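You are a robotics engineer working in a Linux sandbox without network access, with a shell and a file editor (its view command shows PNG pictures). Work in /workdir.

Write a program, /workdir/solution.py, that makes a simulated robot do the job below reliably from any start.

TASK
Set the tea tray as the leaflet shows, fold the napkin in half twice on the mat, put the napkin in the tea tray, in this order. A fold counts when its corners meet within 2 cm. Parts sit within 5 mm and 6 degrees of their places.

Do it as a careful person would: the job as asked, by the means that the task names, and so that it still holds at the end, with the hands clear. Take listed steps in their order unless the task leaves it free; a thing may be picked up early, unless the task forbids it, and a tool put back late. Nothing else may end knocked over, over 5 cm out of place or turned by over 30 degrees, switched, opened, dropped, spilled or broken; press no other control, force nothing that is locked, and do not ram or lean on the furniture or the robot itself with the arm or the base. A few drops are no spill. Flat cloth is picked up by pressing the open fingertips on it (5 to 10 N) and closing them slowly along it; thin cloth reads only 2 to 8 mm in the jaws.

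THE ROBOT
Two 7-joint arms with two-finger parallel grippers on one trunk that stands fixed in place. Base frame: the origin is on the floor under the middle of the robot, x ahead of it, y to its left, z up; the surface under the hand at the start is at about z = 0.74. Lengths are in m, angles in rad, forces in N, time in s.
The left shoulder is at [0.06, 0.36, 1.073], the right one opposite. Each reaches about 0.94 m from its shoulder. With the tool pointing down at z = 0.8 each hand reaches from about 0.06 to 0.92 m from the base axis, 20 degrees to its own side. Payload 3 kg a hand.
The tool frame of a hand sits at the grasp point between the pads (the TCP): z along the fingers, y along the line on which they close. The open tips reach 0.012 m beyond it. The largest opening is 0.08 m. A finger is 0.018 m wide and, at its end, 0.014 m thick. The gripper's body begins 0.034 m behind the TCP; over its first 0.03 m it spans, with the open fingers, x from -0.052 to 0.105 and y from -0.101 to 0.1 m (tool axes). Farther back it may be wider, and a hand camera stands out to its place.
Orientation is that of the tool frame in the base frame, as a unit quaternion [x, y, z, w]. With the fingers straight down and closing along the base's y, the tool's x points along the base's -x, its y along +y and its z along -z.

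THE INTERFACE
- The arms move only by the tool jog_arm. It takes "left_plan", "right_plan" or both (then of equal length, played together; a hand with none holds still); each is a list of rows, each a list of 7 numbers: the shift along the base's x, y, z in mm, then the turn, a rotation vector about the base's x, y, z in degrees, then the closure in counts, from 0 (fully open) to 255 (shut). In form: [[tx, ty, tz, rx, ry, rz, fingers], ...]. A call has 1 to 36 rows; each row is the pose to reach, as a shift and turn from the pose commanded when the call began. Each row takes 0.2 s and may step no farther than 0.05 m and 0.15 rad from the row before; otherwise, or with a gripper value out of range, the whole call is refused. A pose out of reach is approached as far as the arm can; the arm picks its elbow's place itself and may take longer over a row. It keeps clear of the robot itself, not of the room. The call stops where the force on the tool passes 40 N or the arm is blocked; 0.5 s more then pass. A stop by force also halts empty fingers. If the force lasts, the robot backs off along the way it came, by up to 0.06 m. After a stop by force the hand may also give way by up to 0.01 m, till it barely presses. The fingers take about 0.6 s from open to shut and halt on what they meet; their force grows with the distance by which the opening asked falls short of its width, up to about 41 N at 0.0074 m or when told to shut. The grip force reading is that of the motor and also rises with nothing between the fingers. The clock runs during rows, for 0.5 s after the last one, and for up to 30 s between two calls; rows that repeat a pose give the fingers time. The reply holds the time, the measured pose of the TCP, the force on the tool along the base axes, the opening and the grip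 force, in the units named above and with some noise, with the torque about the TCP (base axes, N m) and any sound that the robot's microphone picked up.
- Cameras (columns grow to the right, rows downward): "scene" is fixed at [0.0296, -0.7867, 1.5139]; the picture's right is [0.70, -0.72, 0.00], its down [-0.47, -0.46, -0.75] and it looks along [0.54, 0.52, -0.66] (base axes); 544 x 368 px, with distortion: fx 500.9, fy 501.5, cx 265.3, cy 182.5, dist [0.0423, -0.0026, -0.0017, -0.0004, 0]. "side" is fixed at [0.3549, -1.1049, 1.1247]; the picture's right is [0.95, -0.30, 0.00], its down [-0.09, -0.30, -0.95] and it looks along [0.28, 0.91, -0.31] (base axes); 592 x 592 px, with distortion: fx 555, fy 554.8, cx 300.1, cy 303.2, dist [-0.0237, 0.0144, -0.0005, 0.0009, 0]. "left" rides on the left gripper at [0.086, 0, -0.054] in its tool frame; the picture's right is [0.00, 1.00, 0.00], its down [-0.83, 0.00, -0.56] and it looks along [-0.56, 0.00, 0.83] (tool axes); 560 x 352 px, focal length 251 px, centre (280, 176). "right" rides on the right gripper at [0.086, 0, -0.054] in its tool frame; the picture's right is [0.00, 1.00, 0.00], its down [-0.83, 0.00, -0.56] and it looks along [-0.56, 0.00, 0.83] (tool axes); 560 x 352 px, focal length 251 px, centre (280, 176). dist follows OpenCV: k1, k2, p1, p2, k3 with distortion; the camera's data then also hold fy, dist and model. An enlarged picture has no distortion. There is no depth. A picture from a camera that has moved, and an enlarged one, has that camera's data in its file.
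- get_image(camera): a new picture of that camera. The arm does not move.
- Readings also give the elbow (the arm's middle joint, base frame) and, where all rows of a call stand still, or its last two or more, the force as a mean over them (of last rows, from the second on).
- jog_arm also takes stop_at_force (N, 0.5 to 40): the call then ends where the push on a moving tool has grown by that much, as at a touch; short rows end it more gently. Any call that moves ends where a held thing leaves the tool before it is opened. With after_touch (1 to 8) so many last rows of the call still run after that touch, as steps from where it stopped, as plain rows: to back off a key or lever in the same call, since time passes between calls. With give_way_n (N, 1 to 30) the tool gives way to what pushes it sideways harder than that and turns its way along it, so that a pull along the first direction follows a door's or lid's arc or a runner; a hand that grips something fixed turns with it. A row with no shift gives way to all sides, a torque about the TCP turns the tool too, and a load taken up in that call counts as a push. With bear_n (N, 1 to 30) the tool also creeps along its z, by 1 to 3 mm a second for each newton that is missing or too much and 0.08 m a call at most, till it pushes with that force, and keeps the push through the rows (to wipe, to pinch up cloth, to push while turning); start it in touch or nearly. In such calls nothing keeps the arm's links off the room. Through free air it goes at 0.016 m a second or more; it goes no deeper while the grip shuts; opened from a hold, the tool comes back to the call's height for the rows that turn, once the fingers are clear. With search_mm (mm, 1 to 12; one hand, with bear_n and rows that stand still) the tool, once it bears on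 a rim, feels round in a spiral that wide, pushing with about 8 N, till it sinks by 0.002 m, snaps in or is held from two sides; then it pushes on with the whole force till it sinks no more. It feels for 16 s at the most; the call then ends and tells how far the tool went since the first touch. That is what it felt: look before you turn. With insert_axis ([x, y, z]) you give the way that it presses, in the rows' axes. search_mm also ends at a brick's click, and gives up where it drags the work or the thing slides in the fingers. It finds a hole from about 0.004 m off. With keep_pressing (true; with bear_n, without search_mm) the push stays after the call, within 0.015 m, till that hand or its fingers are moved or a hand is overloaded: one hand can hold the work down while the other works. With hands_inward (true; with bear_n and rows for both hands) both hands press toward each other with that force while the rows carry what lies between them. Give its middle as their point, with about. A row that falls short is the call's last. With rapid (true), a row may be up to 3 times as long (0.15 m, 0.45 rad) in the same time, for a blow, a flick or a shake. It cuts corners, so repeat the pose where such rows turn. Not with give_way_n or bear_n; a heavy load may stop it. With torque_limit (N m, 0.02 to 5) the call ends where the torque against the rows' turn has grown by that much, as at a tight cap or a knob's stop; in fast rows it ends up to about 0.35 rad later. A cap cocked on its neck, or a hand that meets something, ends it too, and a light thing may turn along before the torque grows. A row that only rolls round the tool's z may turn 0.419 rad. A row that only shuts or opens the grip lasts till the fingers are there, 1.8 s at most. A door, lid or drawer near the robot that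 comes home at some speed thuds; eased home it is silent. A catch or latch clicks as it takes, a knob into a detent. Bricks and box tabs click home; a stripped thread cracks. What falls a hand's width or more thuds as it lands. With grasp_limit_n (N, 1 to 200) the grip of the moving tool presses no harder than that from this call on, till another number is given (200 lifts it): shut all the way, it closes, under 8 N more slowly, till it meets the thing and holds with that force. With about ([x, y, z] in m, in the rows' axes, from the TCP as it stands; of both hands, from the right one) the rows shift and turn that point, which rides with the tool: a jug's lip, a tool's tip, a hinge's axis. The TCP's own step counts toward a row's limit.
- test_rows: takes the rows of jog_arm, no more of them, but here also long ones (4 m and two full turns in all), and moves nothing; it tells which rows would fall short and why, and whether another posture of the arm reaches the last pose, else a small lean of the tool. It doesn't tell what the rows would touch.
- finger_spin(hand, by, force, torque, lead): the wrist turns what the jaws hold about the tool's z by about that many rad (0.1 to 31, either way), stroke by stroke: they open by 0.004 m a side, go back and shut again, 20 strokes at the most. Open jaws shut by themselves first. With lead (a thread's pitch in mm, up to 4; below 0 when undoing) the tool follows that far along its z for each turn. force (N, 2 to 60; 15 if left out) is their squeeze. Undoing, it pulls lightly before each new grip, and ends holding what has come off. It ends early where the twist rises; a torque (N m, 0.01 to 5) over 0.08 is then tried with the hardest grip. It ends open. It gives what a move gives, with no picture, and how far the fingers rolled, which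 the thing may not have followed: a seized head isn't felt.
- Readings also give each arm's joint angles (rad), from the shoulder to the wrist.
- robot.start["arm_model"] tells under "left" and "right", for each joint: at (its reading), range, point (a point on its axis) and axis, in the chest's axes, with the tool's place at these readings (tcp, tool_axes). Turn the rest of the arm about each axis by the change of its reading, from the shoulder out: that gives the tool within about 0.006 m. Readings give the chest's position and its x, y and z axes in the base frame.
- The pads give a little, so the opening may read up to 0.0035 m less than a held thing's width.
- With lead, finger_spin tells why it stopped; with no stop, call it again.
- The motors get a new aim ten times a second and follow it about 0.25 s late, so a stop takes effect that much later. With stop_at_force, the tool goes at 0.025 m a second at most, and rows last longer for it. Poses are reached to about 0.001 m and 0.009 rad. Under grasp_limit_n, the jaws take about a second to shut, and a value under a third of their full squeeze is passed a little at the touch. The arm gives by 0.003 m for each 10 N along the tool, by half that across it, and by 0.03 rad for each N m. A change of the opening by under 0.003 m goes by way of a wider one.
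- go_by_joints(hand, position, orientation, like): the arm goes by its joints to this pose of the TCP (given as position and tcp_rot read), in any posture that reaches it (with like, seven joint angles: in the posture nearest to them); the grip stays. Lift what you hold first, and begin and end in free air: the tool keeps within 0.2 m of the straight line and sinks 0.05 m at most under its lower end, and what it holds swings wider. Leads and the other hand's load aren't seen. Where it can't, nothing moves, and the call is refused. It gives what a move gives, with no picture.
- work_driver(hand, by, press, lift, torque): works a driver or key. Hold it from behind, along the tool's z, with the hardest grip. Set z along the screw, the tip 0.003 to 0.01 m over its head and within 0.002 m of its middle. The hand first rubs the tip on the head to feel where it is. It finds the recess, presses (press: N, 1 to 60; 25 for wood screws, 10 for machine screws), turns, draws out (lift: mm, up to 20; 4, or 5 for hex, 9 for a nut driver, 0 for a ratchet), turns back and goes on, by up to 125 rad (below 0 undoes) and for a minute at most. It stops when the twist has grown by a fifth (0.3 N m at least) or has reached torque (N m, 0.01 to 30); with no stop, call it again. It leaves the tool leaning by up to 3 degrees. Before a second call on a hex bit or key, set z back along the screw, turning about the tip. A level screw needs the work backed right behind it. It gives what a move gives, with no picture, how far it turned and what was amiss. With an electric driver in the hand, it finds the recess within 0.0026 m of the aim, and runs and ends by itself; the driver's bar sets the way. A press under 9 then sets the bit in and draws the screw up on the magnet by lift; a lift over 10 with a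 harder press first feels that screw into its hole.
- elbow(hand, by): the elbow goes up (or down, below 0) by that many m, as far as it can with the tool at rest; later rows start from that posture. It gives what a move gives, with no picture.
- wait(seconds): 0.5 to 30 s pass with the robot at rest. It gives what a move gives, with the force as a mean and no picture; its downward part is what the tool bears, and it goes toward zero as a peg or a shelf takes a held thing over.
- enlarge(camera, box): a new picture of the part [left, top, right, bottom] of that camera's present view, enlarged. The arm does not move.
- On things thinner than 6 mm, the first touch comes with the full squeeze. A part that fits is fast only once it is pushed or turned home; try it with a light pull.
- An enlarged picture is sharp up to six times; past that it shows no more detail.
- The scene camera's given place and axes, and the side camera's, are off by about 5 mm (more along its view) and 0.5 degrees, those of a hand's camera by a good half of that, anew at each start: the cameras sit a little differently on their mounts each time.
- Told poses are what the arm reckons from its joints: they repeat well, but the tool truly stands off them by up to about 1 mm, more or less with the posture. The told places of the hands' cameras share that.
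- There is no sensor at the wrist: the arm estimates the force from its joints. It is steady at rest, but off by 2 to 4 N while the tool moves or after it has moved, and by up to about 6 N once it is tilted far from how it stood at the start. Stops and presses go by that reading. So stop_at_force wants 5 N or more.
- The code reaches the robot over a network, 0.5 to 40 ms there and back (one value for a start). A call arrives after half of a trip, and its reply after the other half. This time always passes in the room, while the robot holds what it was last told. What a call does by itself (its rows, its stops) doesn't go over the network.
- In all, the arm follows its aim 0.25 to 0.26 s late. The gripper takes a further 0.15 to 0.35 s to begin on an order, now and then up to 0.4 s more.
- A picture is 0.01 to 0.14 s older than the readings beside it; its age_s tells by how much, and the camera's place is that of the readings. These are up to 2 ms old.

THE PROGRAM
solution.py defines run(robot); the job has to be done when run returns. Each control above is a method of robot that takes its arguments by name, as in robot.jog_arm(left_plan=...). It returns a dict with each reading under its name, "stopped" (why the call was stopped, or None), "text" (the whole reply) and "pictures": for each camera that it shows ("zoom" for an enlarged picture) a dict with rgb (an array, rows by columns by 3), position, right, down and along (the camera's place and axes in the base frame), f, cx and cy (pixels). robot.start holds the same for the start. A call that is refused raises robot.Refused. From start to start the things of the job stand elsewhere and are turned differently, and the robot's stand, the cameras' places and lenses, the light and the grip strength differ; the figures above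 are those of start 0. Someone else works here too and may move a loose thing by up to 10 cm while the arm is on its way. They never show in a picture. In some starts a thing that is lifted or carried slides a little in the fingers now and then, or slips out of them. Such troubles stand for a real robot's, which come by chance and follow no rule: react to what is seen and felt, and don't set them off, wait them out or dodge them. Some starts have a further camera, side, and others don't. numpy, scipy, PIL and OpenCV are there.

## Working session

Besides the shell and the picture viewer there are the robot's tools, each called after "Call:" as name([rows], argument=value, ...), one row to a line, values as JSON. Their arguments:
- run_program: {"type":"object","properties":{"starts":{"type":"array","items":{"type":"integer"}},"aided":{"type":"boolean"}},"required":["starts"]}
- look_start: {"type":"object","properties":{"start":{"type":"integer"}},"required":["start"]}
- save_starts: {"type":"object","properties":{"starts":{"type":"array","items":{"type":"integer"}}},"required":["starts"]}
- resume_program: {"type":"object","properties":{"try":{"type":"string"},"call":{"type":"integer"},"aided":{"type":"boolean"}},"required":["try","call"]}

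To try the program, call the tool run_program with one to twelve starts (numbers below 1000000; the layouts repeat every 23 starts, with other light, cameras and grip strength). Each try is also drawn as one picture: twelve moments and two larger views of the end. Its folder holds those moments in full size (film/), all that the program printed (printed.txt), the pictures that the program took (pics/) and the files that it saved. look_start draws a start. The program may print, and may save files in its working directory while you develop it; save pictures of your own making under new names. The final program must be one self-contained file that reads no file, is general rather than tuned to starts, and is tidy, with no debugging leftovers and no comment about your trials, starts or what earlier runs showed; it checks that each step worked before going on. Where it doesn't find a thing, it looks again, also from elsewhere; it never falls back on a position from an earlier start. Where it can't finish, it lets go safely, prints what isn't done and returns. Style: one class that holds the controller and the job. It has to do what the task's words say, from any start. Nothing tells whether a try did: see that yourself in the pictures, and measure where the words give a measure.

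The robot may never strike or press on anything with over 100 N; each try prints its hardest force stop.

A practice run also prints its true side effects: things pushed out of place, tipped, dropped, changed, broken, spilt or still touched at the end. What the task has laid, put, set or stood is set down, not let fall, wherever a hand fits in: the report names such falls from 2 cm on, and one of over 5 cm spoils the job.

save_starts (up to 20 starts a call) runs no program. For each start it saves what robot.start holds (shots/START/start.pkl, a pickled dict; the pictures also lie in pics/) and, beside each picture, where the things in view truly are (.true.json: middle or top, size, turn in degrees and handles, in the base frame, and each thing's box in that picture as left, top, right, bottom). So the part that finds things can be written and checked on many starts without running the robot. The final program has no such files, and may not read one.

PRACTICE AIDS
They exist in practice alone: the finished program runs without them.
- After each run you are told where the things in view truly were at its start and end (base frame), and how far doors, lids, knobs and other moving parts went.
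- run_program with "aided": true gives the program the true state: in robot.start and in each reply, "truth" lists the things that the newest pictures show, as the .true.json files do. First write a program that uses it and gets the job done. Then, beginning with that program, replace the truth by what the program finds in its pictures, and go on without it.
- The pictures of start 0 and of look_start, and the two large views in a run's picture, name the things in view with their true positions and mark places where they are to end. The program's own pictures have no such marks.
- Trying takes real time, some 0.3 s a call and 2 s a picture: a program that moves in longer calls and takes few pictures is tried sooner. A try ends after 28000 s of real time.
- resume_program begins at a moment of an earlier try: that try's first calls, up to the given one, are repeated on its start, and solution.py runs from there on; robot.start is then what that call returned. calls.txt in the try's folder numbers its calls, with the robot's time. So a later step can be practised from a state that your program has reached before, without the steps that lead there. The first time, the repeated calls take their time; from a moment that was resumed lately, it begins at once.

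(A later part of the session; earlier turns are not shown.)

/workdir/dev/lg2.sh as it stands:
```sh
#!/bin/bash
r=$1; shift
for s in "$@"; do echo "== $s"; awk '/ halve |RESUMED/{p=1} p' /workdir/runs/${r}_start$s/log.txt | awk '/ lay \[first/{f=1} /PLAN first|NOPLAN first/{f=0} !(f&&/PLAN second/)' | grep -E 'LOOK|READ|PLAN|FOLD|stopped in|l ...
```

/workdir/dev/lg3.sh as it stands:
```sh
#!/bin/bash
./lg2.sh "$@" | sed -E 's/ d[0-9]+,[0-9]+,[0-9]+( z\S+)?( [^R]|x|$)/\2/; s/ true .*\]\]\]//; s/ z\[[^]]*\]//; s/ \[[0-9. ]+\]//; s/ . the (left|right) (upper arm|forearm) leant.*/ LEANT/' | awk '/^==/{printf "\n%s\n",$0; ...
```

```bash
cd /workdir/dev; ./lg3.sh 115 96 97 98 99 105 109 111 | cut -c1-1900; cd ..; python3 - <<'E'
import cv2,numpy as np
ims=[cv2.imread(f'runs/115_start94/pics/{n}.png') for n in ('003_left','004_right','006_left','007_right')]
cv2.imwrite('dev/a.png',np.vstack([np.hstack(ims[:2]),np.hstack(ims[2:])]))
E
```

```text
== 96
 halve|199 .32 (- .96 - .71) sheet:0.7|236 .70 (.93 .80 .57 .57)xxxxx S|253 .84 (.86 .81 - .65) S|271 .80 (.91 .90 - .74) square:1.9 Fr|330 .76 (.94 .61 - .92) S|352 .73 (.86 .74 - .82) S|372 .59 (.81 - - .81) sheet:2.2|409 .23 (- .56 - .71) rope:0.6|453 .30 (- - .59 -) rope:0.3|497 - (- - - -) triangle:0.0|543 .43 (- - - -) S|556 .54 (- - .95 .60) sheet:0.5|603 .56 (- - .79 -) S|623 .68 (- .64 .90 .62) NOPLAN square 4 NOPLAN sheet 4 NOPLAN triangle 2 rope:0.6|663 .46 (.69 - - -) NOPLAN sheet 1 triangle:0.0|695 .52 (- - .84 -) S|709 .66 (.60 .80 - -) sheet:1.4|776 .74 (.88 .90 - -) S|796 .79 (.84 .80 .80 .63) S|819 .84 (.79 - - .93) square:1.3|888 .91 (.72 .83 .63 -) S|907 .89 (.68 .86 - .58) unhook S|921 .93 (- .81 .84 .78) unhook S|935 .96 (.66 .75 .81 .94) S|954 .97 (- - .60 .96) S|975 .94 (.66 .49 .88 .95) unhookx S|990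 .95 (.67 .57 .91 .94) unhookxxx S|1009 .99 (.65 .62 .92 .70) unhookxxxxxxxxx S|1027 .98 (- - .93 .75) square:1.0|1062 .93 (- - - .96) S|1080 .94 (.63 .59 .89 .96) S|1098 .97 (- - .89 .96) unhook S|1115 1.00 (.66 - .91 .82) unhook S|1129 .97 (.64 - .92 .96) unhook S|1145 1.00 (.66 - .92 .82)xxx S|1161 .99 (.64 .71 .93 .96) unhook S|1178 .96 (- .83 .93 .95)xxxx S|1195 1.03 (- .87 .94 .96) NOPLAN square 4 sheet:0.2|1251 .80 (- .74 - -) Fl S|1272 .88 (.65 - - .85) S|1289 .97 (.67 - - .96) unhook S|1304 .95 (.74 - .65 .95) S|1322 1.01 (.66 .65 .66 .91)xxx S|1340 1.02 (- .65 .67 .94) unhook S||
== 97
 halve|209 .26 (- - - -) rope:1.4|253 .29 (- .77 - .62) rope:0.4|301 .41 (- .95 .76 -) NOPLAN sheet 1 triangle:0.0|337 .55 (- - .92 .71) S|358 .72 (- .91 .84 -)xxxxxxxxxx recentre S|388 .82 (.81 .84 - .72) S|410 .73 (.85 .94 .95 -) square:0.4|451 .90 (.85 .65 .74 .84)xxx S|468 .99 (.96 .91 .66 .86) S|487 1.01 (.96 .92 .77 .85) unhookx S|508 .97 (.92 .93 .87 .84) first:1.0|553 .55 d25,78,351 [-11,-1;-6,-22;-1,-21] w [26,10] S|567 .53 d6,54,335 [-11,-2;-22,-4;-2,-2] w [18,7] S|583 .53 d4,50,333 [-10,-1;-22,-2;-1,-1] w [12,4] S|598 .53 d9,65,338 [-10,-1;-22,-7;-1,-6] w [18,2] S|615 .53 d5,58,336 [-10,0;-20,-2;-1,-2] w [15,2] S|630 .54 d13,74,342 [-10,-1;-6,-10;-1,-10] w [29,0] S|647 .53 d4,59,334 [-10,0;-20,-2;-1,-1] w [10,1] reopen|648 .53 d4,59,334 [-10,0;-20,-2;-1,-1] w [13,0]xx S|661 .50 (.84 .89 .97 .58) rope:-0.0 halve|695 .36 (- - - .82) triangle:0.0|730 .36 (- - .87 -) sheet:0.7|786 .43 (.73 - - .86) S|800 .45 (- - - .72) sheet:1.2 LEANT|835 .64 (.61 .86 .91 .96) sheet:1.2|893 .74 (- - - .72) S|915 .72 (- - - .70)xxxx S|931 .78 (- .79 - .97) square:1.0|969 .97 (.74 .78 - -) S|987 1.04 (.94 .84 - .95)xxxx S|1003 .98 (.93 .89 .88 .93) first:1.0|1048 .52 d0,7,335 [1,0;0,-1;1,-1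] w [-24,3] S|1062 .51 d2,5,335 [-5,1;-9,0;-3,-1] w [-31,-1] second:0.5|1118 .27 [-2,20;-3,4;-3,-16] w [20,21] est29 T[[-2,-16;0,0;11,-12;-1,-2] S|1130 .27 [1,-4;-2,-9;-3,-5] w [16,18] est22 T[[-2,-3;0,-1;9,3;-1,10] drag:0.2|1154 .27 [1,-5;-3,-10;-4,-5] w [11,16] est20 T[[-2,-4;0,0;7,0;-2,8] drag:0.2|1177 .26 [0,-5;-3,-13;-4,-8] w [9,15] est21 T[[-3,-8;1,-1;6,-3;-2,4] drag:3.0|1201 .25 [1,-5;-2,-13;-3,-7] w [11,21] est25 T[[0,-8;2,0;12,-2;3,6] reopen|1205 .24 [1,-5;-1,-11;-1,-6] w [-2,12] est14 T[[2,-5;4,3;15,1;6,9] S|1222 .27 (.95 .78 - .63) rope:-0.1 halve|1265 .50 (.57 .98 .79 -) sheet:0.6|1344 .25 (- - - -) rope:1.4||
== 98
 halve|234 .31 (- - - .98) rope:-0.3|280 .39 (- - - .62) triangle:0.0|322 .49 (- - .61 -) S|336 .49 (- - .56 -) sheet:1.0 Fr|370 .82 (.92 - .91 .90) S|386 .86 (.84 - .93 .98) S|403 .90 (.78 .94 .96 .98) Fr Fr S|422 .90 (.64 .93 .94 -) S|436 1.01 (.65 .94 .96 .97) S|452 1.02 (.94 .96 .97 .97) first:0.2|504 .51 d6,6,335 [1,3;1,2;2,-1] w [4,0]x S S|525 .52 d12,16,335 [-7,2;-8,-2;-9,-4] w [-9,-15] S|541 .52 d9,14,335 [-7,0;-7,-1;-8,-1] w [-6,-14] second:0.1|577 .26 [1,3;1,4;-2,1] w [-2,14] est17 T[[1,1;11,15;4,2;-4,-1] drag:0.0|601 .26 [-1,2;-4,1;-6,-1] w [9,6] est12 T[[2,0;1,5;-1,-1;-9,-2] stow drag:0.7|632 .27 [-9,0;-5,-6;-7,-6] w [0,4] est13 T[[3,2;3,-4;0,-5;-9,-2] S|648 .27 [-8,-1;-5,-6;-7,-6] w [3,2] est12 T[[3,3;3,-1;0,-3;-8,0]DONE||
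== 99
 halve|213 .24 (- - - -) rope:1.4|259 .35 (- .67 .74 -) rope:0.3|304 .47 (.64 .73 - -) rope:0.1|347 .42 (- .92 .57 -) triangle:0.0|390 .42 (.59 .82 - -) sheet:1.1|434 .65 (.67 .83 - .77) sheet:1.6|477 .58 (.94 .85 .73 -) sheet:1.3|511 .54 (.72 - - .62) rope:0.6|561 - (- .70 - -) triangle:0.0|596 .44 (- - .77 -) S|610 .53 (- - .87 -) sheet:0.5|672 .68 (- - - .73) square:2.4|725 .79 (- - .93 -) S|745 .85 (.68 .88 .94 .58) Fl S|764 .95 (.95 .96 .96 .67) unhookxxx S|787 .94 (.69 .96 .92 .59) unhookx S|803 .99 (.87 .95 .96 .59) S|823 1.00 (.90 .97 .95 .79) S|841 .98 (.87 .96 .96 -) unhook S|857 1.00 (.89 .95 .94 .65) S|875 1.01 (.88 .96 .94 .81) square:0.1|914 .94 (.80 - .88 .83) S|931 .93 (.93 .87 .82 -) unhook S|947 .93 (.87 .93 .93 -) unhookx S|963 .95 (.86 .89 .87 .89) first:0.5|1012 .56 d22,81,352 [1,-3;0,-3;-1,-1] w [60,-3] S|1028 .49 d16,19,330 [-27,1;-32,-1;0,-2] w [-79,3] reopen|1032 .49 d16,19,330 [-27,1;-32,-1;-1,-2] w [-77,-1]x S LEANT|1057 .57 (.97 .81 .97 .94) sheet:-0.3 halve|1099 .86 (.77 .87 .84 -) S|1117 .94 (.89 .89 .98 .84) S|1136 .95 (.93 .89 .90 .90) S|1152 .98 (.94 .88 .96 .90) first:0.5|1189 .56 d45,51,337 [-20,0;-22,1;-20,1] w [-16,-7] S|1205 .56 d59,60,335 [-20,-1;-22,-1;-16,0] w [5,-2] S|1223 .58 d68,73,337 [-20,0;-22,0;-14,0] w [25,11] S|1239 .60 d72,84,338 [-21,-1;-22,-1;-15,0] w [31,25] S|1254 .61 d83,96,341 [-21,0;-22,-1;-16,0] w [39,33] S|1266 .63 d93,109,344 none reopen|1267 .63 d93,109,344 none halve|1269 .63 (.91 .75 .95 .66) sheet:0.3|1333 .72 (.72 - .93 -) Fr S||
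== 105
 halve|387 .30 (- - - .93) rope:-0.3|438 - (.67 .89 - -) NOPLAN sheet 1 triangle:0.2|506 .42 (- - .90 -) S|523 .55 (- .90 .82 -) sheet:1.1|568 .88 (.94 .71 .58 .61) S|590 .92 (.98 .64 .59 .92)xxxx S|604 .92 (.98 .91 - .85) unhookxx S|617 .86 (.98 .89 .94 .66) unhookxxxx S|638 .87 (.95 .95 .87 .80) NOPLAN square 4 NOPLAN sheet 4 NOPLAN triangle 2 rope:-0.3|681 .50 (.79 .57 - -) triangle:0.2|727 .49 (- - .59 -) S|742 .52 (- - .99 -) sheet:1.0|779 .75 (- - .93 .83) S|804 .69 (- .73 - .92) NOPLAN square 4 sheet:2.9 LEANT|860 .74 (- .52 - .77)xxxx S|875 .93 (- .58 .86 .69)xxxx S|888 .98 (.86 - .80 -) unhook S|907 .99 (.75 .74 .93 .70) unhookx S|924 1.01 (.91 .87 .94 .85) NOPLAN first 8 recentrexx S|948 .97 (.91 .89 .55 .84) unhook Fr S|959 .97 (.89 .90 .57 .84) unhook Fr S|970 .97 (.90 .90 .55 .83)xxxxxxxxxx recentrexx S|984 .96 (- .85 .78 .91) NOPLAN square 4 sheet:2.2 -> pinch False|1060 .90 (- .82 .91 .92)xxxxxxxxxx recentrexx LEANT|1075 .93 (.77 .84 - .82)xxxxxxxxxx recentrexx NOPLAN square 4 NOPLAN sheet 4 triangle:3.8|1137 .45 (- - .69 .57) S|1152 .55 (- .56 .97 -) sheet:1.4|1191 .73 (- - .79 .87) S|1212 .76 (.81 .73 .77 .85)xxxxxx S|1227 .91 (.57 .74 .93 .94) unhookxxxxxxxxxx S|1243 .97 (- .78 .94 .92) unhook S|1255 .98 (.79 .86 .90 .95)xxxx S|1269 1.01 (.79 .87 .97 .95) NOPLAN first 8 recentrexx S|1287 .97 (.74 .77 .64 .94)xxxxxxxxxx recentrexx NOPLAN square 4 sheet:3.8 Fl LEANT|1341 .46 (- - .64 .97) rope:-0.4||
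== 109
 halve|228 .28 (- - .93 .60) rope:-0.3|268 .35 (- .63 - -) rope:0.3|304 .41 (.57 - - -) rope:0.3|338 .32 (- - - .53) rope:0.3|384 .34 (- .81 - -) rope:-0.0|427 .45 (.50 .89 - -) triangle:0.0|501 .45 (- - .89 -) S|517 .52 (- .82 .90 -) sheet:0.3|564 .78 (.97 - - .66)xxxx S|581 .80 (.98 .87 - -)xxx S|599 .81 (.98 .78 - .89) NOPLAN square 4 NOPLAN sheet 4 NOPLAN triangle 2 rope:-0.3|641 .38 (- - - .60) triangle:0.0|689 .49 (- - .71 -) S|705 .60 (- - - .72) sheet:2.1|761 .61 (.71 .56 - -) sheet:2.4 Fr|799 .35 (- - - -) rope:1.3|834 .38 (.56 .85 .54 -) triangle:0.0|883 .42 (- - .63 -) S|897 .43 (- - .92 -) sheet:0.4|931 .79 (.61 - .67 .95)x S|952 .78 (- .75 .78 .96)x Fr S|969 .75 (- .71 .75 .92) square:2.0|1005 .84 (.96 - .72 .59)xxxx S|1018 .92 (- .63 .86 .96)xxxx S|1033 1.01 (.83 .68 .93 .96) first:1.7|1079 .51 d10,15,338 [3,7;3,7;5,0] w [-10,1] S|1089 .51 d7,15,337 [3,1;3,1;5,0] w [-4,2] S|1102 .51 d8,10,336 [2,7;0,6;4,-1] w [3,0] S|1117 .51 d4,9,337 [2,1;1,1;2,1] w [-1,-4] S|1132 .51 d3,9,336 [-6,7;-9,7;1,0] w [-15,1] S|1145 .51 d3,5,336 [-4,1;-9,2;1,1] w [-11,1] second:0.1|1199 .27 [0,0;-1,-4;0,-4] w [12,10] est12 T[[10,0;0,6;-4,-4;-2,2] drag:0.4|1225 .26 [1,-1;-1,-4;-2,-4] w [3,5] est8 T[[7,1;-2,7;-5,-2;-2,3] stow drag:0.9|1253 .26 [-1,-2;1,-9;-1,-7] w [9,12] est14 T[[11,-6;2,1;-3,-1;-1,3] S|1269 .26 [-1,-3;0,-6;0,-3] w [10,10] est11 T[[11,-6;2,0;-2,-1;0,2]DONE||
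== 111
 halve|195 .30 (.95 - - -) rope:-0.3|236 .30 (.68 .87 - -) NOPLAN sheet 1 triangle:0.0|275 .41 (- - .62 -) S|287 .46 (.85 .59 - -) sheet:1.4|344 .64 (- .51 - -) sheet:2.8|381 .59 (.69 .52 .67 .63) sheet:1.9|414 .55 (- - .52 -) sheet:2.8|458 .50 (.60 - - -) rope:1.2|489 .36 (.65 .69 .60 -) NOPLAN triangle 2 rope:0.3|522 .47 (.60 .92 .65 -) triangle:0.0|556 .56 (- - - .62) S|572 .68 (- .72 - .76) square:1.9|657 .90 (.83 .75 - .73) S|676 .97 (.62 .81 .97 .82) S|696 .89 (.90 .75 .97 .67) S|715 .98 (.92 - .98 .91) unhookx S|730 .93 (.89 .86 .97 .66) square:0.3|771 .33 (- - - .97) rope:-0.4|808 .33 (.58 - .59 -) triangle:0.0|843 .53 (- - .69 .80) S|856 .55 (- - .89 .68) sheet:0.7|935 .66 (.59 - - .84) sheet:1.2|973 .68 (- - .81 .93) square:3.7 LEANT|1017 .64 (.71 - .71 .96) NOPLAN sheet 4 rope:-0.4|1049 .38 (.67 - - -) triangle:0.0|1086 .36 (- - .64 -) triangle:0.3|1125 .39 (- - - .60) triangle:1.0|1175 .37 (- - - .62) NOPLAN triangle 2 rope:1.3|1208 .57 (- .68 - .84) sheet:2.2 Fl|1252 .48 (- - .71 -) rope:0.5|1287 .49 (- .68 .68 -) NOPLAN sheet 1 triangle:0.0||
```

View /workdir/dev/a.png

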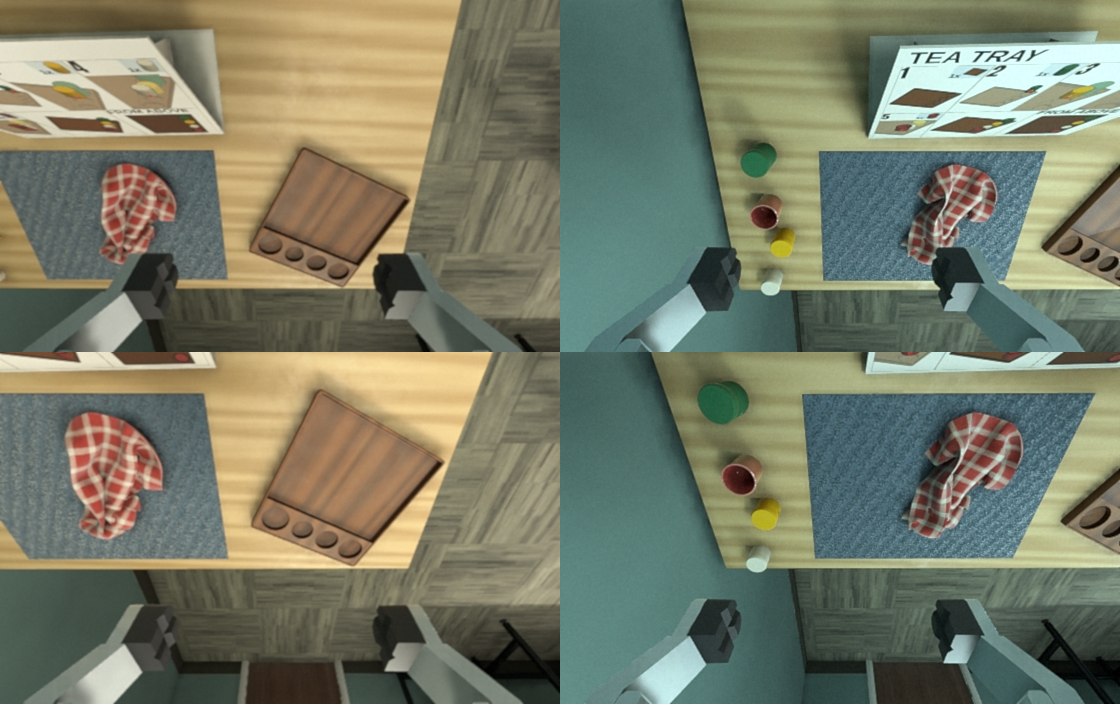

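```bash
cd /workdir; sed -n 1,75p src/3_see.py; sed -n 1,80p src/1_head.py; cat runs/115_start94/calls.txt | cut -c1-150
```

```text
    # ---------------------------------------------------------------- pictures

    def picture(self, hand, around=None):
        """A picture of that hand's camera, enlarged to the points `around` if there are any."""
        tool = Rotation.from_quat(self.now[hand + "_tcp_rot"]).as_matrix()
        box = None
        if around is not None:
            nominal = dict(hand=hand, tool=tool, position=self.now[hand + "_position"] + tool @ CAMERA_PLACE,
                           axes=tool @ CAMERA_AXES, f=251.0, centre=vec(280, 176))
            pixels = self.pixels(nominal, np.reshape(around, (-1, 3)))
            box = np.r_[np.maximum(pixels.min(0), 0), np.minimum(pixels.max(0), [560, 352])].astype(int)
        if box is None or min(box[2:] - box[:2]) < 30:
            raw = self.call("get_image", camera=hand)["pictures"][hand]
        else:
            raw = self.call("enlarge", camera=hand, box=box.tolist())["pictures"]["zoom"]
        return self.develop(hand, raw)

    def develop(self, hand, raw):
        rgb = np.asarray(raw["rgb"], np.float32)
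        logs = np.log(cv2.GaussianBlur(rgb, (0, 0), 0.9) + 4)
        colour = np.dstack([logs[..., 0] - logs[..., 1], logs[..., 2] - logs[..., 1], logs[..., 1]])
        if hand not in self.wood:
            woody = colour[(abs(colour[..., 0] - 0.18) < 0.16) & (abs(colour[..., 1] + 0.47) < 0.25)]
            self.wood[hand] = np.median(woody[woody[:, 2] > np.percentile(woody[:, 2], 40)], 0)
        picture = dict(hand=hand, tool=Rotation.from_quat(self.now[hand + "_tcp_rot"]).as_matrix(),
                       position=vec(*raw["position"]), axes=np.array([raw["right"], raw["down"], raw["along"]]).T,
                       f=raw["f"], centre=vec(raw["cx"], raw["cy"]), rgb=rgb, colour=colour - self.wood[hand])
        balls = []
        for side in HANDS:
            place = shifted(self.measured(side), opening=1000 * self.width(side))
            centres, radii, _ = self.arm(side, place)
            count = FINGERS if side == hand else None
            balls.append(np.c_[centres, np.minimum(1.5 * radii, radii + 0.015)][:count])
            if self.load[side]:
                radius, height, _ = PARTS[self.load[side]]
                balls.append([[*(place[:3] - UP * drop), 1.45 * radius] for drop in (0, height - 0.025)])
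        picture["clear"] = ~self.hidden(picture, np.concatenate(balls))
        return picture

    def hidden(self, picture, balls):
        """The pixels that the balls (x, y, z, radius) cover."""
        height, width = picture["rgb"].shape[:2]
        origin, rays = self.rays(picture, np.stack(np.meshgrid(np.arange(2, width, 4), np.arange(2, height, 4)), -1))
        offsets = balls[:, :3] - origin
        depths = normed(rays) @ offsets.T
        covered = (depths > 0) & (length(offsets) ** 2 - depths ** 2 < balls[:, 3] ** 2)
        return cv2.resize(covered.any(-1).astype(np.uint8), (width, height), interpolation=cv2.INTER_NEAREST) > 0

    def camera(self, picture):
        """The camera's place and axes, corrected for how it sits on its mount."""
        mount, tool = self.mount[picture["hand"]], picture["tool"]
        return picture["position"] + tool @ mount[:3], Rotation.from_rotvec(tool @ mount[3:]).as_matrix() @ picture["axes"]

    def pixels(self, picture, points):
        origin, frame = self.camera(picture)
        local = (points - origin) @ frame
        return local[..., :2] / np.maximum(local[..., 2:], 1e-3) * picture["f"] + picture["centre"]

    def rays(self, picture, pixels):
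        origin, frame = self.camera(picture)
        return origin, at_height((pixels - picture["centre"]) / picture["f"], 1.0) @ frame.T

    def on_plane(self, picture, pixels, z):
        origin, rays = self.rays(picture, pixels)
        return origin[:2] + rays[..., :2] * ((z - origin[2]) / np.minimum(rays[..., 2], -1e-3))[..., None]

    def sample(self, picture, layer, points):
        """The layer's values where the points (rows by columns) show; NaN where they are out of sight."""
        pixels = (self.pixels(picture, points) - 0.5).astype(np.float32)
        values = cv2.remap(layer.astype(np.float32), pixels, None, cv2.INTER_LINEAR, borderMode=cv2.BORDER_REPLICATE)
        values[cv2.remap(picture["clear"].astype(np.uint8), pixels, None, cv2.INTER_NEAREST) == 0] = np.nan
        return values

    @staticmethod
    def plane(centre, half, step, z, angle=0.0):
"""Sets the tea tray, folds the napkin in half twice on the mat and lays it in the tray.

A pose is [x, y, z, yaw, lean x, lean y, opening] in metres, degrees and millimetres. The yaw points
away from the hand's camera, the fingers close across it, and the lean is the way they point.
Colours are log ratios (red/green, blue/green, brightness) measured against the table's wood.
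"""
import contextlib
import itertools

import cv2
import numpy as np
from scipy import ndimage, optimize, signal
from scipy.spatial.transform import Rotation

HANDS = ("left", "right")
SIDE = {"left": 1, "right": -1}
OTHER = {"left": "right", "right": "left"}
UP = np.array([0.0, 0.0, 1.0])
FELL_SHORT = "the arm fell short"
PATIENCE = 2400.0

SHOULDER = {hand: np.array([0.06, 0.36 * SIDE[hand], 1.073]) for hand in HANDS}
UPPER_ARM, FOREARM, TOOL_LENGTH, WRIST_OFFSET = 0.3266, 0.3928, 0.207, 0.088
CAMERA_PLACE = np.array([0.086, 0.0, -0.054])
CAMERA_AXES = np.array([[0, 1, 0], [-0.826, 0, -0.563], [-0.563, 0, 0.826]]).T
# Balls (x, y, z, radius) in tool axes that stand for one shut finger and for the rest of the hand.
FINGER_BALLS = np.array([[0, 0.007, 0.003, 0.010], [0, 0.014, -0.010, 0.012],
                         [0, 0.024, -0.022, 0.015], [0, 0.038, -0.038, 0.018]])
HAND_BALLS = np.array([[0, y, -0.066, 0.032] for y in (-0.07, -0.035, 0, 0.035, 0.07)]
                      + [[-0.03, 0, -0.056, 0.022], [0.082, 0, -0.059, 0.025], [0.05, 0, -0.075, 0.03],
                         [0, 0, -0.13, 0.06], [0, 0, -0.19, 0.055], [0, 0, -0.245, 0.05]])
FINGERS = 2 * len(FINGER_BALLS)

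TABLE_Z, MAT_Z, TRAY_FLOOR_Z, POCKET_RIM_Z, TRAY_RIM_Z = 0.740, 0.743, 0.746, 0.760, 0.762
LEAFLET_TOP_Z, LEAFLET_DEPTH, LEAFLET_SLOPE = 1.005, 0.195, np.radians(29)
MAT_HALF, TRAY_HALF = np.array([0.185, 0.25]), np.array([0.15, 0.14])
COMPARTMENT, COMPARTMENT_HALF = np.array([-0.038, 0.0]), np.array([0.105, 0.133])
NAPKIN, PLAID, CLOTH_Z, CELL = 0.33, 0.033, 0.745, 0.0015
MAT_COLOUR, PAPER_COLOUR = np.array([-0.28, 0.38]), np.array([-0.12, 0.22])
# The parts in the leaflet's order: radius, height and the pocket's place in the tray.
PARTS = {"tea caddy": (0.0275, 0.073, (0.107, 0.0986)),
         "sugar tin": (0.0255, 0.055, (0.107, 0.0335)),
         "milk powder tin": (0.0235, 0.051, (0.107, -0.0304)),
         "enamel cup": (0.0295, 0.062, (0.107, -0.0968))}
PART_COLOURS = dict(zip(PARTS, np.array([[-0.9, -0.1], [0.08, -1.4], [-0.12, 0.22], [1.1, 0.05]])))

# The ways to lift the napkin and lay it down, each in a frame whose x is the way that it is drawn.
# holds: y and yaw of the hands; way: their x and height; covers: the cloth's x range and half width;
# then: the next way, with its grips (x, y, yaw); depths: how far inside the edge the fingertips bear;
# sweep: the fingers close across the edge, toward the inner one; layers: how many each hand has to take.
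PINCH_Z, TILTS = 0.758, (0, 11, 22, -12, -24, -32)
LAY = dict(opening=44, sweep=False, tilts=(TILTS, TILTS), flips=(0, 180), exact=True, press=False, leave=0.0, speed=0.08,
           force=7, layers=(1, 1), thick=0.0045, widen=-0.001, depths=None)
ROUGH = dict(LAY, opening=46, exact=False, speed=0.15, thick=0.02, widen=1.0)
LAYS = {
    "rope": dict(ROUGH, holds=((0, 180),), way=((-0.42, 1.18), (-0.33, 1.07), (-0.04, 0.79), (0, 0.77)),
                 covers=(-0.41, 0.05, 0.07), then=("triangle", (0, 0, 180), (-0.35, 0, 0))),
    "triangle": dict(ROUGH, holds=((0.163, -90), (-0.163, 90)), way=((-0.27, 1.01), (-0.2, 0.94), (0, 0.77)),
                     covers=(-0.22, 0.01, 0.21), then=("sheet", (-0.22, 0, 0), (0, 0.163, -90))),
    "sheet": dict(ROUGH, holds=((0.112, -135), (-0.112, 135)), way=((-0.33, 1.07), (-0.215, 0.99), (0, 0.77)),
                  press=True, covers=(-0.28, 0.045, 0.165), then=("first", (-0.115, 0.143, -90), (-0.115, -0.143, 90))),
    "square": dict(ROUGH, holds=((0.117, -90), (-0.117, 90)), way=((-0.35, 1.08), (-0.235, 1.0), (0, 0.77)),
                   press=True, opening=40, widen=0.006, covers=(-0.3, 0.025, 0.165), speed=0.12,
                   then=("first", (-0.14, 0.143, -90), (-0.14, -0.143, 90))),
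    "first": dict(LAY, holds=((0.142, -90), (-0.142, 90)), way=((-0.215, 0.95), (-0.19, 0.915), (-0.115, 0.86), (0, 0.765)),
                  widen=0.003, covers=(-0.16, 0.01, 0.165), then=("second", (0, 0, 180), (-0.153, 0, 0))),
    "second": dict(LAY, holds=((0.079, -90), (-0.079, 90)), way=((-0.235, 0.93), (-0.18, 0.902), (-0.045, 0.785), (0, 0.77)),
                   covers=(-0.16, 0.01, 0.085), then=("drag", (-0.024, 0.056, 135)), leave=0.045, speed=0.07, flips=(0,),
                   tilts=((12, 4, -4, -12, 20), (16, 21, 11, 8)), depths=(0.008, 0.0045), layers=(1, 2), thick=0.006),
    "drag": dict(LAY, holds=((0, 90),), covers=(-0.15, 0, 0.06), opening=50, sweep=True, force=11, leave=0.036, speed=0.07, thick=0.008),
}
# A corner that is squeezed in the jaws keeps a crease, so the napkin is held this far in from it.
CORNER_DEPTH = 0.058
LEAST_WIDTH = {1: 0.0008, 2: 0.0024}
# The twice folded napkin is drawn by its closed corner: how far in it is held, the distance from there to the
# point about which it swings, and its outline about the grip.
DRAG_DEPTH, DRAG_PIVOT = 0.038, 0.125
DRAG_OUTLINE = np.array([[x, side * y, 0] for side in (-1, 1)
                         for x, y in ((0.033, 0), (-0.02, 0.058), (-0.079, 0.112), (-0.137, 0.058), (-0.195, 0))])

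1 1.2 s jog_arm
2 3.3 s jog_arm
3 3.3 s get_image
4 3.4 s get_image
5 4.6 s jog_arm
6 4.6 s get_image
7 4.6 s get_image
8 6.1 s jog_arm
```

```bash
cd /workdir; cat > dev/wood.py <<'E'
import cv2,numpy as np,glob,json,sys
def col(p):
    rgb=cv2.imread(p)[...,::-1].astype(np.float32); logs=np.log(cv2.GaussianBlur(rgb,(0,0),0.9)+4)
    return np.dstack([logs[...,0]-logs[...,1],logs[...,2]-logs[...,1],logs[...,1]])
def old(c):
    w=c[(abs(c[...,0]-0.18)<0.16)&(abs(c[...,1]+0.47)<0.25)]
    return np.median(w[w[:,2]>np.percentile(w[:,2],40)],0),len(w)/c[...,0].size
def new(c):
    w=c[(abs(c[...,0]-0.15)<0.3)&(c[...,1]<-0.25)&(c[...,1]>-0.9)]
    w=w[w[:,2]>np.percentile(w[:,2],40)]
    return np.median(w,0),len(w)/c[...,0].size
for n,m in (('003_left',(200,60)),('004_right',(290,200))):
    c=col(f'runs/115_start94/pics/{n}.png'); print(n,old(c),new(c),'mat',c[180:220,50:90].mean((0,1)) if 'left' in n else c[180:220,270:310].mean((0,1)),'wood',c[40:100,300:400].mean((0,1)) if 'left' in n else c[40:100,180:280].mean((0,1)))
seen={};rows=[]
for d in sorted(glob.glob('runs/*_start*')):
    s=d.split('start')[1]
    if s in seen: continue
    ps=[d+'/pics/003_left.png',d+'/pics/004_right.png']
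    import os
    if not all(map(os.path.exists,ps)): continue
    seen[s]=1
    for p in ps:
        c=col(p); o,f=old(c); nw,g=new(c); rows.append([int(s),*o,f,*nw,g])
rows=np.array(rows); np.set_printoptions(precision=3,suppress=True,linewidth=150)
print(len(rows)); print(np.percentile(rows,(0,2,50,98,100),axis=0)); dd=np.abs(rows[:,1:3]-rows[:,5:7]).max(1); print(rows[np.argsort(-dd)[:8]])
E
python3 dev/wood.py
```

```text
003_left (array([ 0.14457703, -0.35626745,  5.154149  ], dtype=float32), 0.40786323051948054) (array([ 0.14431453, -0.3559971 ,  5.159138  ], dtype=float32), 0.233106737012987) mat [-0.10222004 -0.02065924  4.657433  ] wood [ 0.14597486 -0.35093266  5.188706  ]
004_right (array([ 0.14108038, -0.29164457,  4.5052075 ], dtype=float32), 0.019100040584415584) (array([-0.02423859, -0.31639433,  5.125072  ], dtype=float32), 0.17634435876623378) mat [-0.3207824   0.08309674  4.6875105 ] wood [-0.01872582 -0.33738723  4.9975424 ]
152
[[  0.      0.03   -0.483   4.505   0.019  -0.024  -0.484   4.641   0.152]
 [  1.02    0.063  -0.454   4.766   0.262   0.063  -0.456   4.763   0.152]
 [ 49.5     0.147  -0.382   5.026   0.358   0.147  -0.383   5.027   0.211]
 [108.92    0.219  -0.287   5.324   0.623   0.22   -0.291   5.327   0.304]
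 [111.      0.252  -0.276   5.388   0.661   0.253  -0.278   5.39    0.395]]
[[ 94.      0.141  -0.292   4.505   0.019  -0.024  -0.316   5.125   0.176]
 [ 17.      0.172  -0.399   5.199   0.6     0.209  -0.416   5.269   0.274]
 [ 33.      0.186  -0.365   4.88    0.488   0.2    -0.389   4.94    0.23 ]
 [109.      0.03   -0.384   4.92    0.163   0.015  -0.362   5.009   0.182]
 [105.      0.212  -0.401   4.952   0.598   0.217  -0.419   5.017   0.265]
 [ 21.      0.169  -0.382   4.924   0.661   0.172  -0.396   5.017   0.284]
 [ 14.      0.199  -0.4     4.936   0.478   0.211  -0.413   4.979   0.246]
 [ 23.      0.2    -0.398   5.086   0.583   0.206  -0.409   5.122   0.304]]
```

```bash
cd /workdir; cat src/7_fold.py; grep -h -i "leant" runs/115_start*/printed.txt | cut -c1-260
```

```text
    # ---------------------------------------------------------------- handling the napkin

    def lay(self, name, cloth, choices):
        return self.carry_out(name, cloth, self.plan_lay(name, choices))

    def carry_out(self, name, cloth, plan):
        """Pinches the napkin as planned, lifts it and lays it down.

        Returns None if that is out of reach; else the plan, in which "done" tells whether it was carried out.
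        """
        if not plan:
            return None
        lay, ways = LAYS[name], plan["ways"]
        above = {hand: self.within_reach(hand, shifted(way[0], z=0.095)) for hand, way in ways.items()}
        if not self.travel({**above, **plan["idle"]}, low=0.86):
            return None
        grips = {hand: self.aim_grip(lay, hold, hand, way[0], plan["grips"][hold, 2], cloth)
                 for hold, (hand, way) in enumerate(ways.items())}
        if None in grips.values():
            return plan
        if self.pinch(grips, lay["force"]):
            rows = self.rows(self.aim, {hand: way[1:] for hand, way in ways.items()}, lay["speed"])
            if lay["exact"] and len(ways) == 2:
                planned, actual = (length(a[:2] - b[:2]) for a, b in ([way[0] for way in ways.values()], self.aim.values()))
                rows = self.narrowed(rows, np.minimum(np.arange(len(rows["left"])) / 8, 1) * (planned - actual) / 2)
            plan["done"] = self.draw(rows, name != "drag")
        if plan["done"]:
            self.napkin, self.left_at, self.misses = self.footprint(name, plan["site"]), plan["site"][:2], []
        self.let_go(list(ways), plan["done"] * lay["leave"] * unit(plan["site"][2]), lay["press"])
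        return plan

    def aim_grip(self, lay, hold, hand, down, yaw, cloth):
        """Corrects a planned pinch by a close look; returns how it is to be made, or None if the napkin has been moved."""
        near = self.flatten(self.picture(hand), down[:2], 0.2)
        offset = self.offset(cloth, near, down[:2], lay["exact"])
        if offset is None:
            return None
        down, inward = shifted(down, offset), yaw + 90 * lay["sweep"]
        if lay["depths"]:
            depth = lay["depths"][hold] - self.bearing(down[4:6] @ unit(inward))
            edge = [self.border(near, down[:2] + vec(0.02, aside) @ axes(inward), inward + 180) for aside in (-0.03, 0, 0.03)]
            down[:2] += (np.median((edge - down[:2]) @ unit(inward)) + depth) * unit(inward)
        sweep = lay["sweep"] * lay["opening"] / 2000 * unit(inward)
        down = shifted(down, -sweep)
        pads = placed(down[[0, 1, 3]], [(0, side * (0.005 + lay["opening"] / 2000), 0) for side in (-1, 1)])
        bare = not lay["exact"] and not (self.read(near, pads[None, :, :2])[..., 0] > 0.5).any()
        by_rim = self.room(at_height(down, TRAY_FLOOR_Z + 0.005)) < 0.04
        return dict(down=down, sweep=sweep, bare=bare, layers=lay["layers"][hold], thick=min(lay["thick"], 0.009 if by_rim else 1))

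    @staticmethod
    def narrowed(rows, by):
        """The rows of both hands, each hand brought that much nearer to the other."""
        inward = normed(rows["right"][:, :2] - rows["left"][:, :2]) * np.reshape(by, (-1, 1))
        return {hand: shifted(own, SIDE[hand] * inward) for hand, own in rows.items()}

    def draw(self, rows, back):
        """Carries the cloth along the rows; tells whether it got to the end.

        It goes on after a slide, and with the hands nearer together if the cloth is taut; after a bump or a loss it may go back.
        """
        reached = 0
        for _ in range(6):
            stopped = self.play({hand: own[reached:] for hand, own in rows.items()})
            holding = min(map(self.width, rows)) > 0.0006
            if not stopped:
                return holding
            reached += np.argmin(sum(length(own[reached:, :3] - self.aim[hand][:3]) for hand, own in rows.items()))
            across = normed(self.aim["right"][:3] - self.aim["left"][:3])
            taut = len(rows) == 2 and min(SIDE[hand] * across @ self.now[hand + "_force"] for hand in rows) > 4
            if taut:
                rows = self.narrowed(rows, 0.018)
            self.move({hand: [own[reached]] for hand, own in rows.items()}, 0.1)
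            if not holding or not (taut or "left the tool" in stopped):
                break
        if back:
            self.play({hand: own[reached::-1] for hand, own in rows.items()})
        return False

    def offset(self, cloth, near, at, exact):
        """How far from `at` a close view shows that spot, by the plaid or else by the outline; None if the napkin has been moved."""
        steps = np.arange(-0.045, 0.046, 0.003)
        offsets = np.stack(grid(steps, steps), -1)
        shows, red = np.nan_to_num(self.read(cloth, at + offsets[None])[0]).T
        score, place = self.fit_patch(near, vec(*at, 0), offsets, red, shows, ((0.006, 2), (0.0012, 0.5)))
        if score > 0.55:
            return place[:2] - at
        shifts = offsets[length(offsets) < 0.016]
        misfits = np.nanmean(abs(self.read(near, at + shifts[:, None] + offsets)[..., 0] - shows), 1) + 2 * length(shifts)
        return shifts[misfits.argmin()] if misfits.min() < (0.13 if exact else 0.33) else None

    @staticmethod
    def bearing(tilt):
        """How far ahead of the TCP fingertips that lean by that many degrees bear on the mat."""
        return 0.012 * np.sin(np.radians(tilt)) - 0.009 * np.clip(tilt / 7, -1, 1)

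    def skimming(self, poses, gap):
        """The poses at the height where the fingertips pass that far above the mat."""
        along, across = (np.radians(abs((poses[..., 4:6] * unit(poses[..., 3] + turn)).sum(-1))) for turn in (0, 90))
        tips = 0.012 * np.cos(np.hypot(along, across)) + 0.009 * np.sin(along) + (0.014 + poses[..., 6] / 2000) * np.sin(across)
        return shifted(poses, z=MAT_Z + tips + gap - poses[..., 2])

    def pinch(self, grips, force):
        """Presses the open fingers on the cloth, closes them along it and lifts a little; tells whether all grips are sound.

        Hands whose pads stand astride a narrow end, on the bare mat, close just above it.
        """
        shares = np.r_[0, np.linspace(0, 1, 8), 1, 1, 1]
        for attempt in range(3):
            downs = {hand: shifted(grip["down"], opening=grip["down"][6] + 4 * attempt) for hand, grip in grips.items()}
            self.move({hand: [self.skimming(down, gap) for gap in (0.05, 0.012)[min(attempt, 1):]] for hand, down in downs.items()}, 0.1)
            for hand, down in downs.items():
                self.touch(hand, self.skimming(down, 0.0015 - 0.0004 * attempt if grips[hand]["bare"] else -0.003)[2], 5)
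            rows = {hand: shifted(self.aim[hand], shares[:, None] * grips[hand]["sweep"], opening=(1 - shares) * down[6])
                    for hand, down in downs.items()}
            pressing = {hand: own for hand, own in rows.items() if not grips[hand]["bare"]}
            if pressing and not self.play(pressing, grasp_limit_n=200, bear_n=max(force, 7 + 1.5 * attempt), insert_axis=[0, 0, -1]):
                rows = {hand: own for hand, own in rows.items() if hand not in pressing}
            for hand, own in rows.items():
                own[:, 2] = max(self.aim[hand][2], self.skimming(own[0], 0.0007)[2])
                own[:, 6] = np.minimum(own[:, 6], 1000 * self.width(hand))
            if rows:
                self.play(rows, grasp_limit_n=200)
            self.play({hand: shifted(self.aim[hand], z=vec(1, 1, 1, 1, 2, 3, 4) * 0.0035) for hand in grips})
            for hand, grip in grips.items():
                if LEAST_WIDTH[1] < self.width(hand) < LEAST_WIDTH[grip["layers"]]:
                    self.regrip(hand)
            grips = {hand: grip for hand, grip in grips.items() if not LEAST_WIDTH[grip["layers"]] < self.width(hand) < grip["thick"]}
            if not grips:
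                return True
            self.move({hand: [self.skimming(self.aim[hand], 0.002)] for hand in grips}, 0.05)
            self.play({hand: shifted(self.aim[hand], opening=shares * downs[hand][6]) for hand in grips})
        self.misses += [grip["down"][:2] for grip in grips.values()]
        return False

    def regrip(self, hand):
        """Lets go of a pleat in the lower layer and takes it again farther in, where the upper layer lies over it."""
        inward = unit(self.aim[hand][3])
        self.move({hand: [shifted(self.aim[hand], z=-0.011)]}, 0.05)
        self.play({hand: shifted(self.aim[hand], opening=vec(14, 14))})
        up = shifted(self.aim[hand], z=0.022)
        over = pose(up[:2] + 0.009 * inward, up[2], up[3], 8 * inward, 30)
        self.move({hand: [up, over]}, 0.1)
        self.touch(hand, self.skimming(over, 0.003)[2], 5)
        self.play({hand: shifted(self.aim[hand], opening=vec(22, 14, 6, 0, 0))}, grasp_limit_n=200)
        self.move({hand: [shifted(self.aim[hand], z=0.011)]}, 0.03)

    def let_go(self, hands, shift, press):
        """Opens the hands, if asked to with the tips on the cloth so that they spread its pleat, and takes them up.

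        With the shift, which mostly follows the opening, the rear finger lays the pinched end flat.
        """
        shares = vec(0, 0, 0.15, 0.3, 0.45, 0.6, 0.8, 1, 1)
        rows = {hand: shifted(self.aim[hand], shares[:, None] * shift, opening=np.minimum(9.2 * np.arange(9), 46)) for hand in hands}
        if press:
            rows = {hand: self.skimming(own, 0.002) for hand, own in rows.items()}
            self.move({hand: [own[0]] for hand, own in rows.items()}, 0.03)
        if self.play(rows):
            self.set_fingers(dict.fromkeys(hands, 46))
        self.rise(hands, 0.09)

    def shed(self):
        """Where the napkin hangs from a finger, lays it out, holds it down with the other hand and draws the finger off."""
        for hand in HANDS:
            picture, other = self.picture(hand), OTHER[hand]
            below = self.plane(self.aim[hand], (0.03, 0.08), 0.005, self.aim[hand][2] - 0.12, self.aim[hand][3])
            reddish = (picture["colour"][..., :2] > (0.25, 0.08)).all(-1)
            if self.aim[hand][2] < 1.0 or np.nan_to_num(self.sample(picture, reddish, below)).mean() < 0.06:
                continue
            middle = self.footprint("rope", self.sites("rope")[0][0]).mean(0)
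            down = {side: self.within_reach(side, pose(middle + (0, 0.11 * SIDE[side]), 0.79, -90 * SIDE[side], opening=0)) for side in HANDS}
            self.travel({hand: shifted(down[hand], (0, -0.2 * SIDE[hand]), 0.3, 80), other: self.rest(other)})
            self.move({hand: [shifted(down[hand], opening=80)]})
            if self.travel({other: down[other]}):
                self.touch(other, MAT_Z, 12)
                self.move({hand: [shifted(self.aim[hand], (0, 0.06 * SIDE[hand]), 0.16)]}, 0.06, stop_at_force=15)
            self.rise(HANDS)
            self.napkin = middle + 0.15 * unit(np.arange(0, 360, 30))

    def stroke(self, lines, twist=0.0):
        """Slides fingertips over the cloth along one line of points or two at once; tells whether they reach.

        They bear on it between the last two points. Between any before those they skim it, which lays a standing flap over.
        To twist the cloth as well they stand apart.
        """
        lines = np.array(lines)
        on_table = ((self.table[0] + 0.025 < lines) & (lines < self.table[1] - 0.025)).all()
        if not on_table or self.room(at_height(np.linspace(lines[:, -2], lines[:, -1], 12), PINCH_Z)).min() < 0.012:
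            return False
        yaw, tilt = grid(np.arange(0, 360, 15), (0, 11, 22, 32, -12, -24, -34, -44))
        options = []
        for hands in itertools.permutations(HANDS, len(lines)):
            ways, costs = {hand: self.rest(hand) for hand in HANDS}, np.zeros((1, 1))
            for hand, line in zip(hands, lines):
                yaws = self.handy(hand, line[0], yaw)
                places = np.r_[line[:1], line][:, None] - self.bearing(tilt)[:, None] * unit(yaws)
                poses = pose(places, PINCH_Z, yaws, tilt[:, None] * unit(yaws), 36 if twist else 0)
                poses[0, :, 2] += 0.06
                poses[-1, :, 3:6] = np.c_[yaws + twist, tilt[:, None] * unit(yaws + twist)]
                arm = line[-2] - SHOULDER[hand][:2]
                jam = 0.33 * normed(line[-1] - line[-2]) @ arm / (arm @ arm)
                own = (self.crowding(self.slack({hand: poses}).min(0)) + 0.0002 * tilt ** 2 + 1.5 * max(jam - 0.5, 0)
                       + 0.0005 * abs(yaws - self.rest(hand)[3]) - 0.2 * SIDE[hand] * line[0, 1])
                best = np.expand_dims(np.argsort(own)[:20], HANDS.index(OTHER[hand]))
                ways[hand], costs = poses[:, best], costs + own[best]
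            costs = costs + self.crowding(self.slack(ways, apart=0.04 * (len(lines) == 1)).min(0))
            ways = dict(zip(HANDS, np.broadcast_arrays(*ways.values())))
            best = np.unravel_index(costs.argmin(), costs.shape)
            options.append((costs[best], {hand: ways[hand][(slice(None), *best)] for hand in hands}))
        cost, ways = min(options, key=lambda option: option[0])
        if cost > 1.2 or not self.travel({hand: ways[hand][0] if hand in ways else self.rest(hand) for hand in HANDS}):
            return False
        self.move({hand: [self.skimming(way[1], 0.016 if twist else 0.009)] for hand, way in ways.items()}, 0.1)
        if lines.shape[1] > 2:
            self.move({hand: [*self.skimming(way[1:-2], 0.0035), self.skimming(way[-3], 0.0005)] for hand, way in ways.items()}, 0.05)
            self.move({hand: self.skimming(way[-3:-1], 0.013) for hand, way in ways.items()}, 0.1)
        for hand, way in ways.items():
            self.touch(hand, self.skimming(way[-2], -0.005)[2], 5)
        self.move({hand: [self.aim[hand] + way[-1] - way[-2]] for hand, way in ways.items()}, 0.04, bear_n=5, insert_axis=[0, 0, -1])
        self.rise(list(ways), 0.06)
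        return True
```

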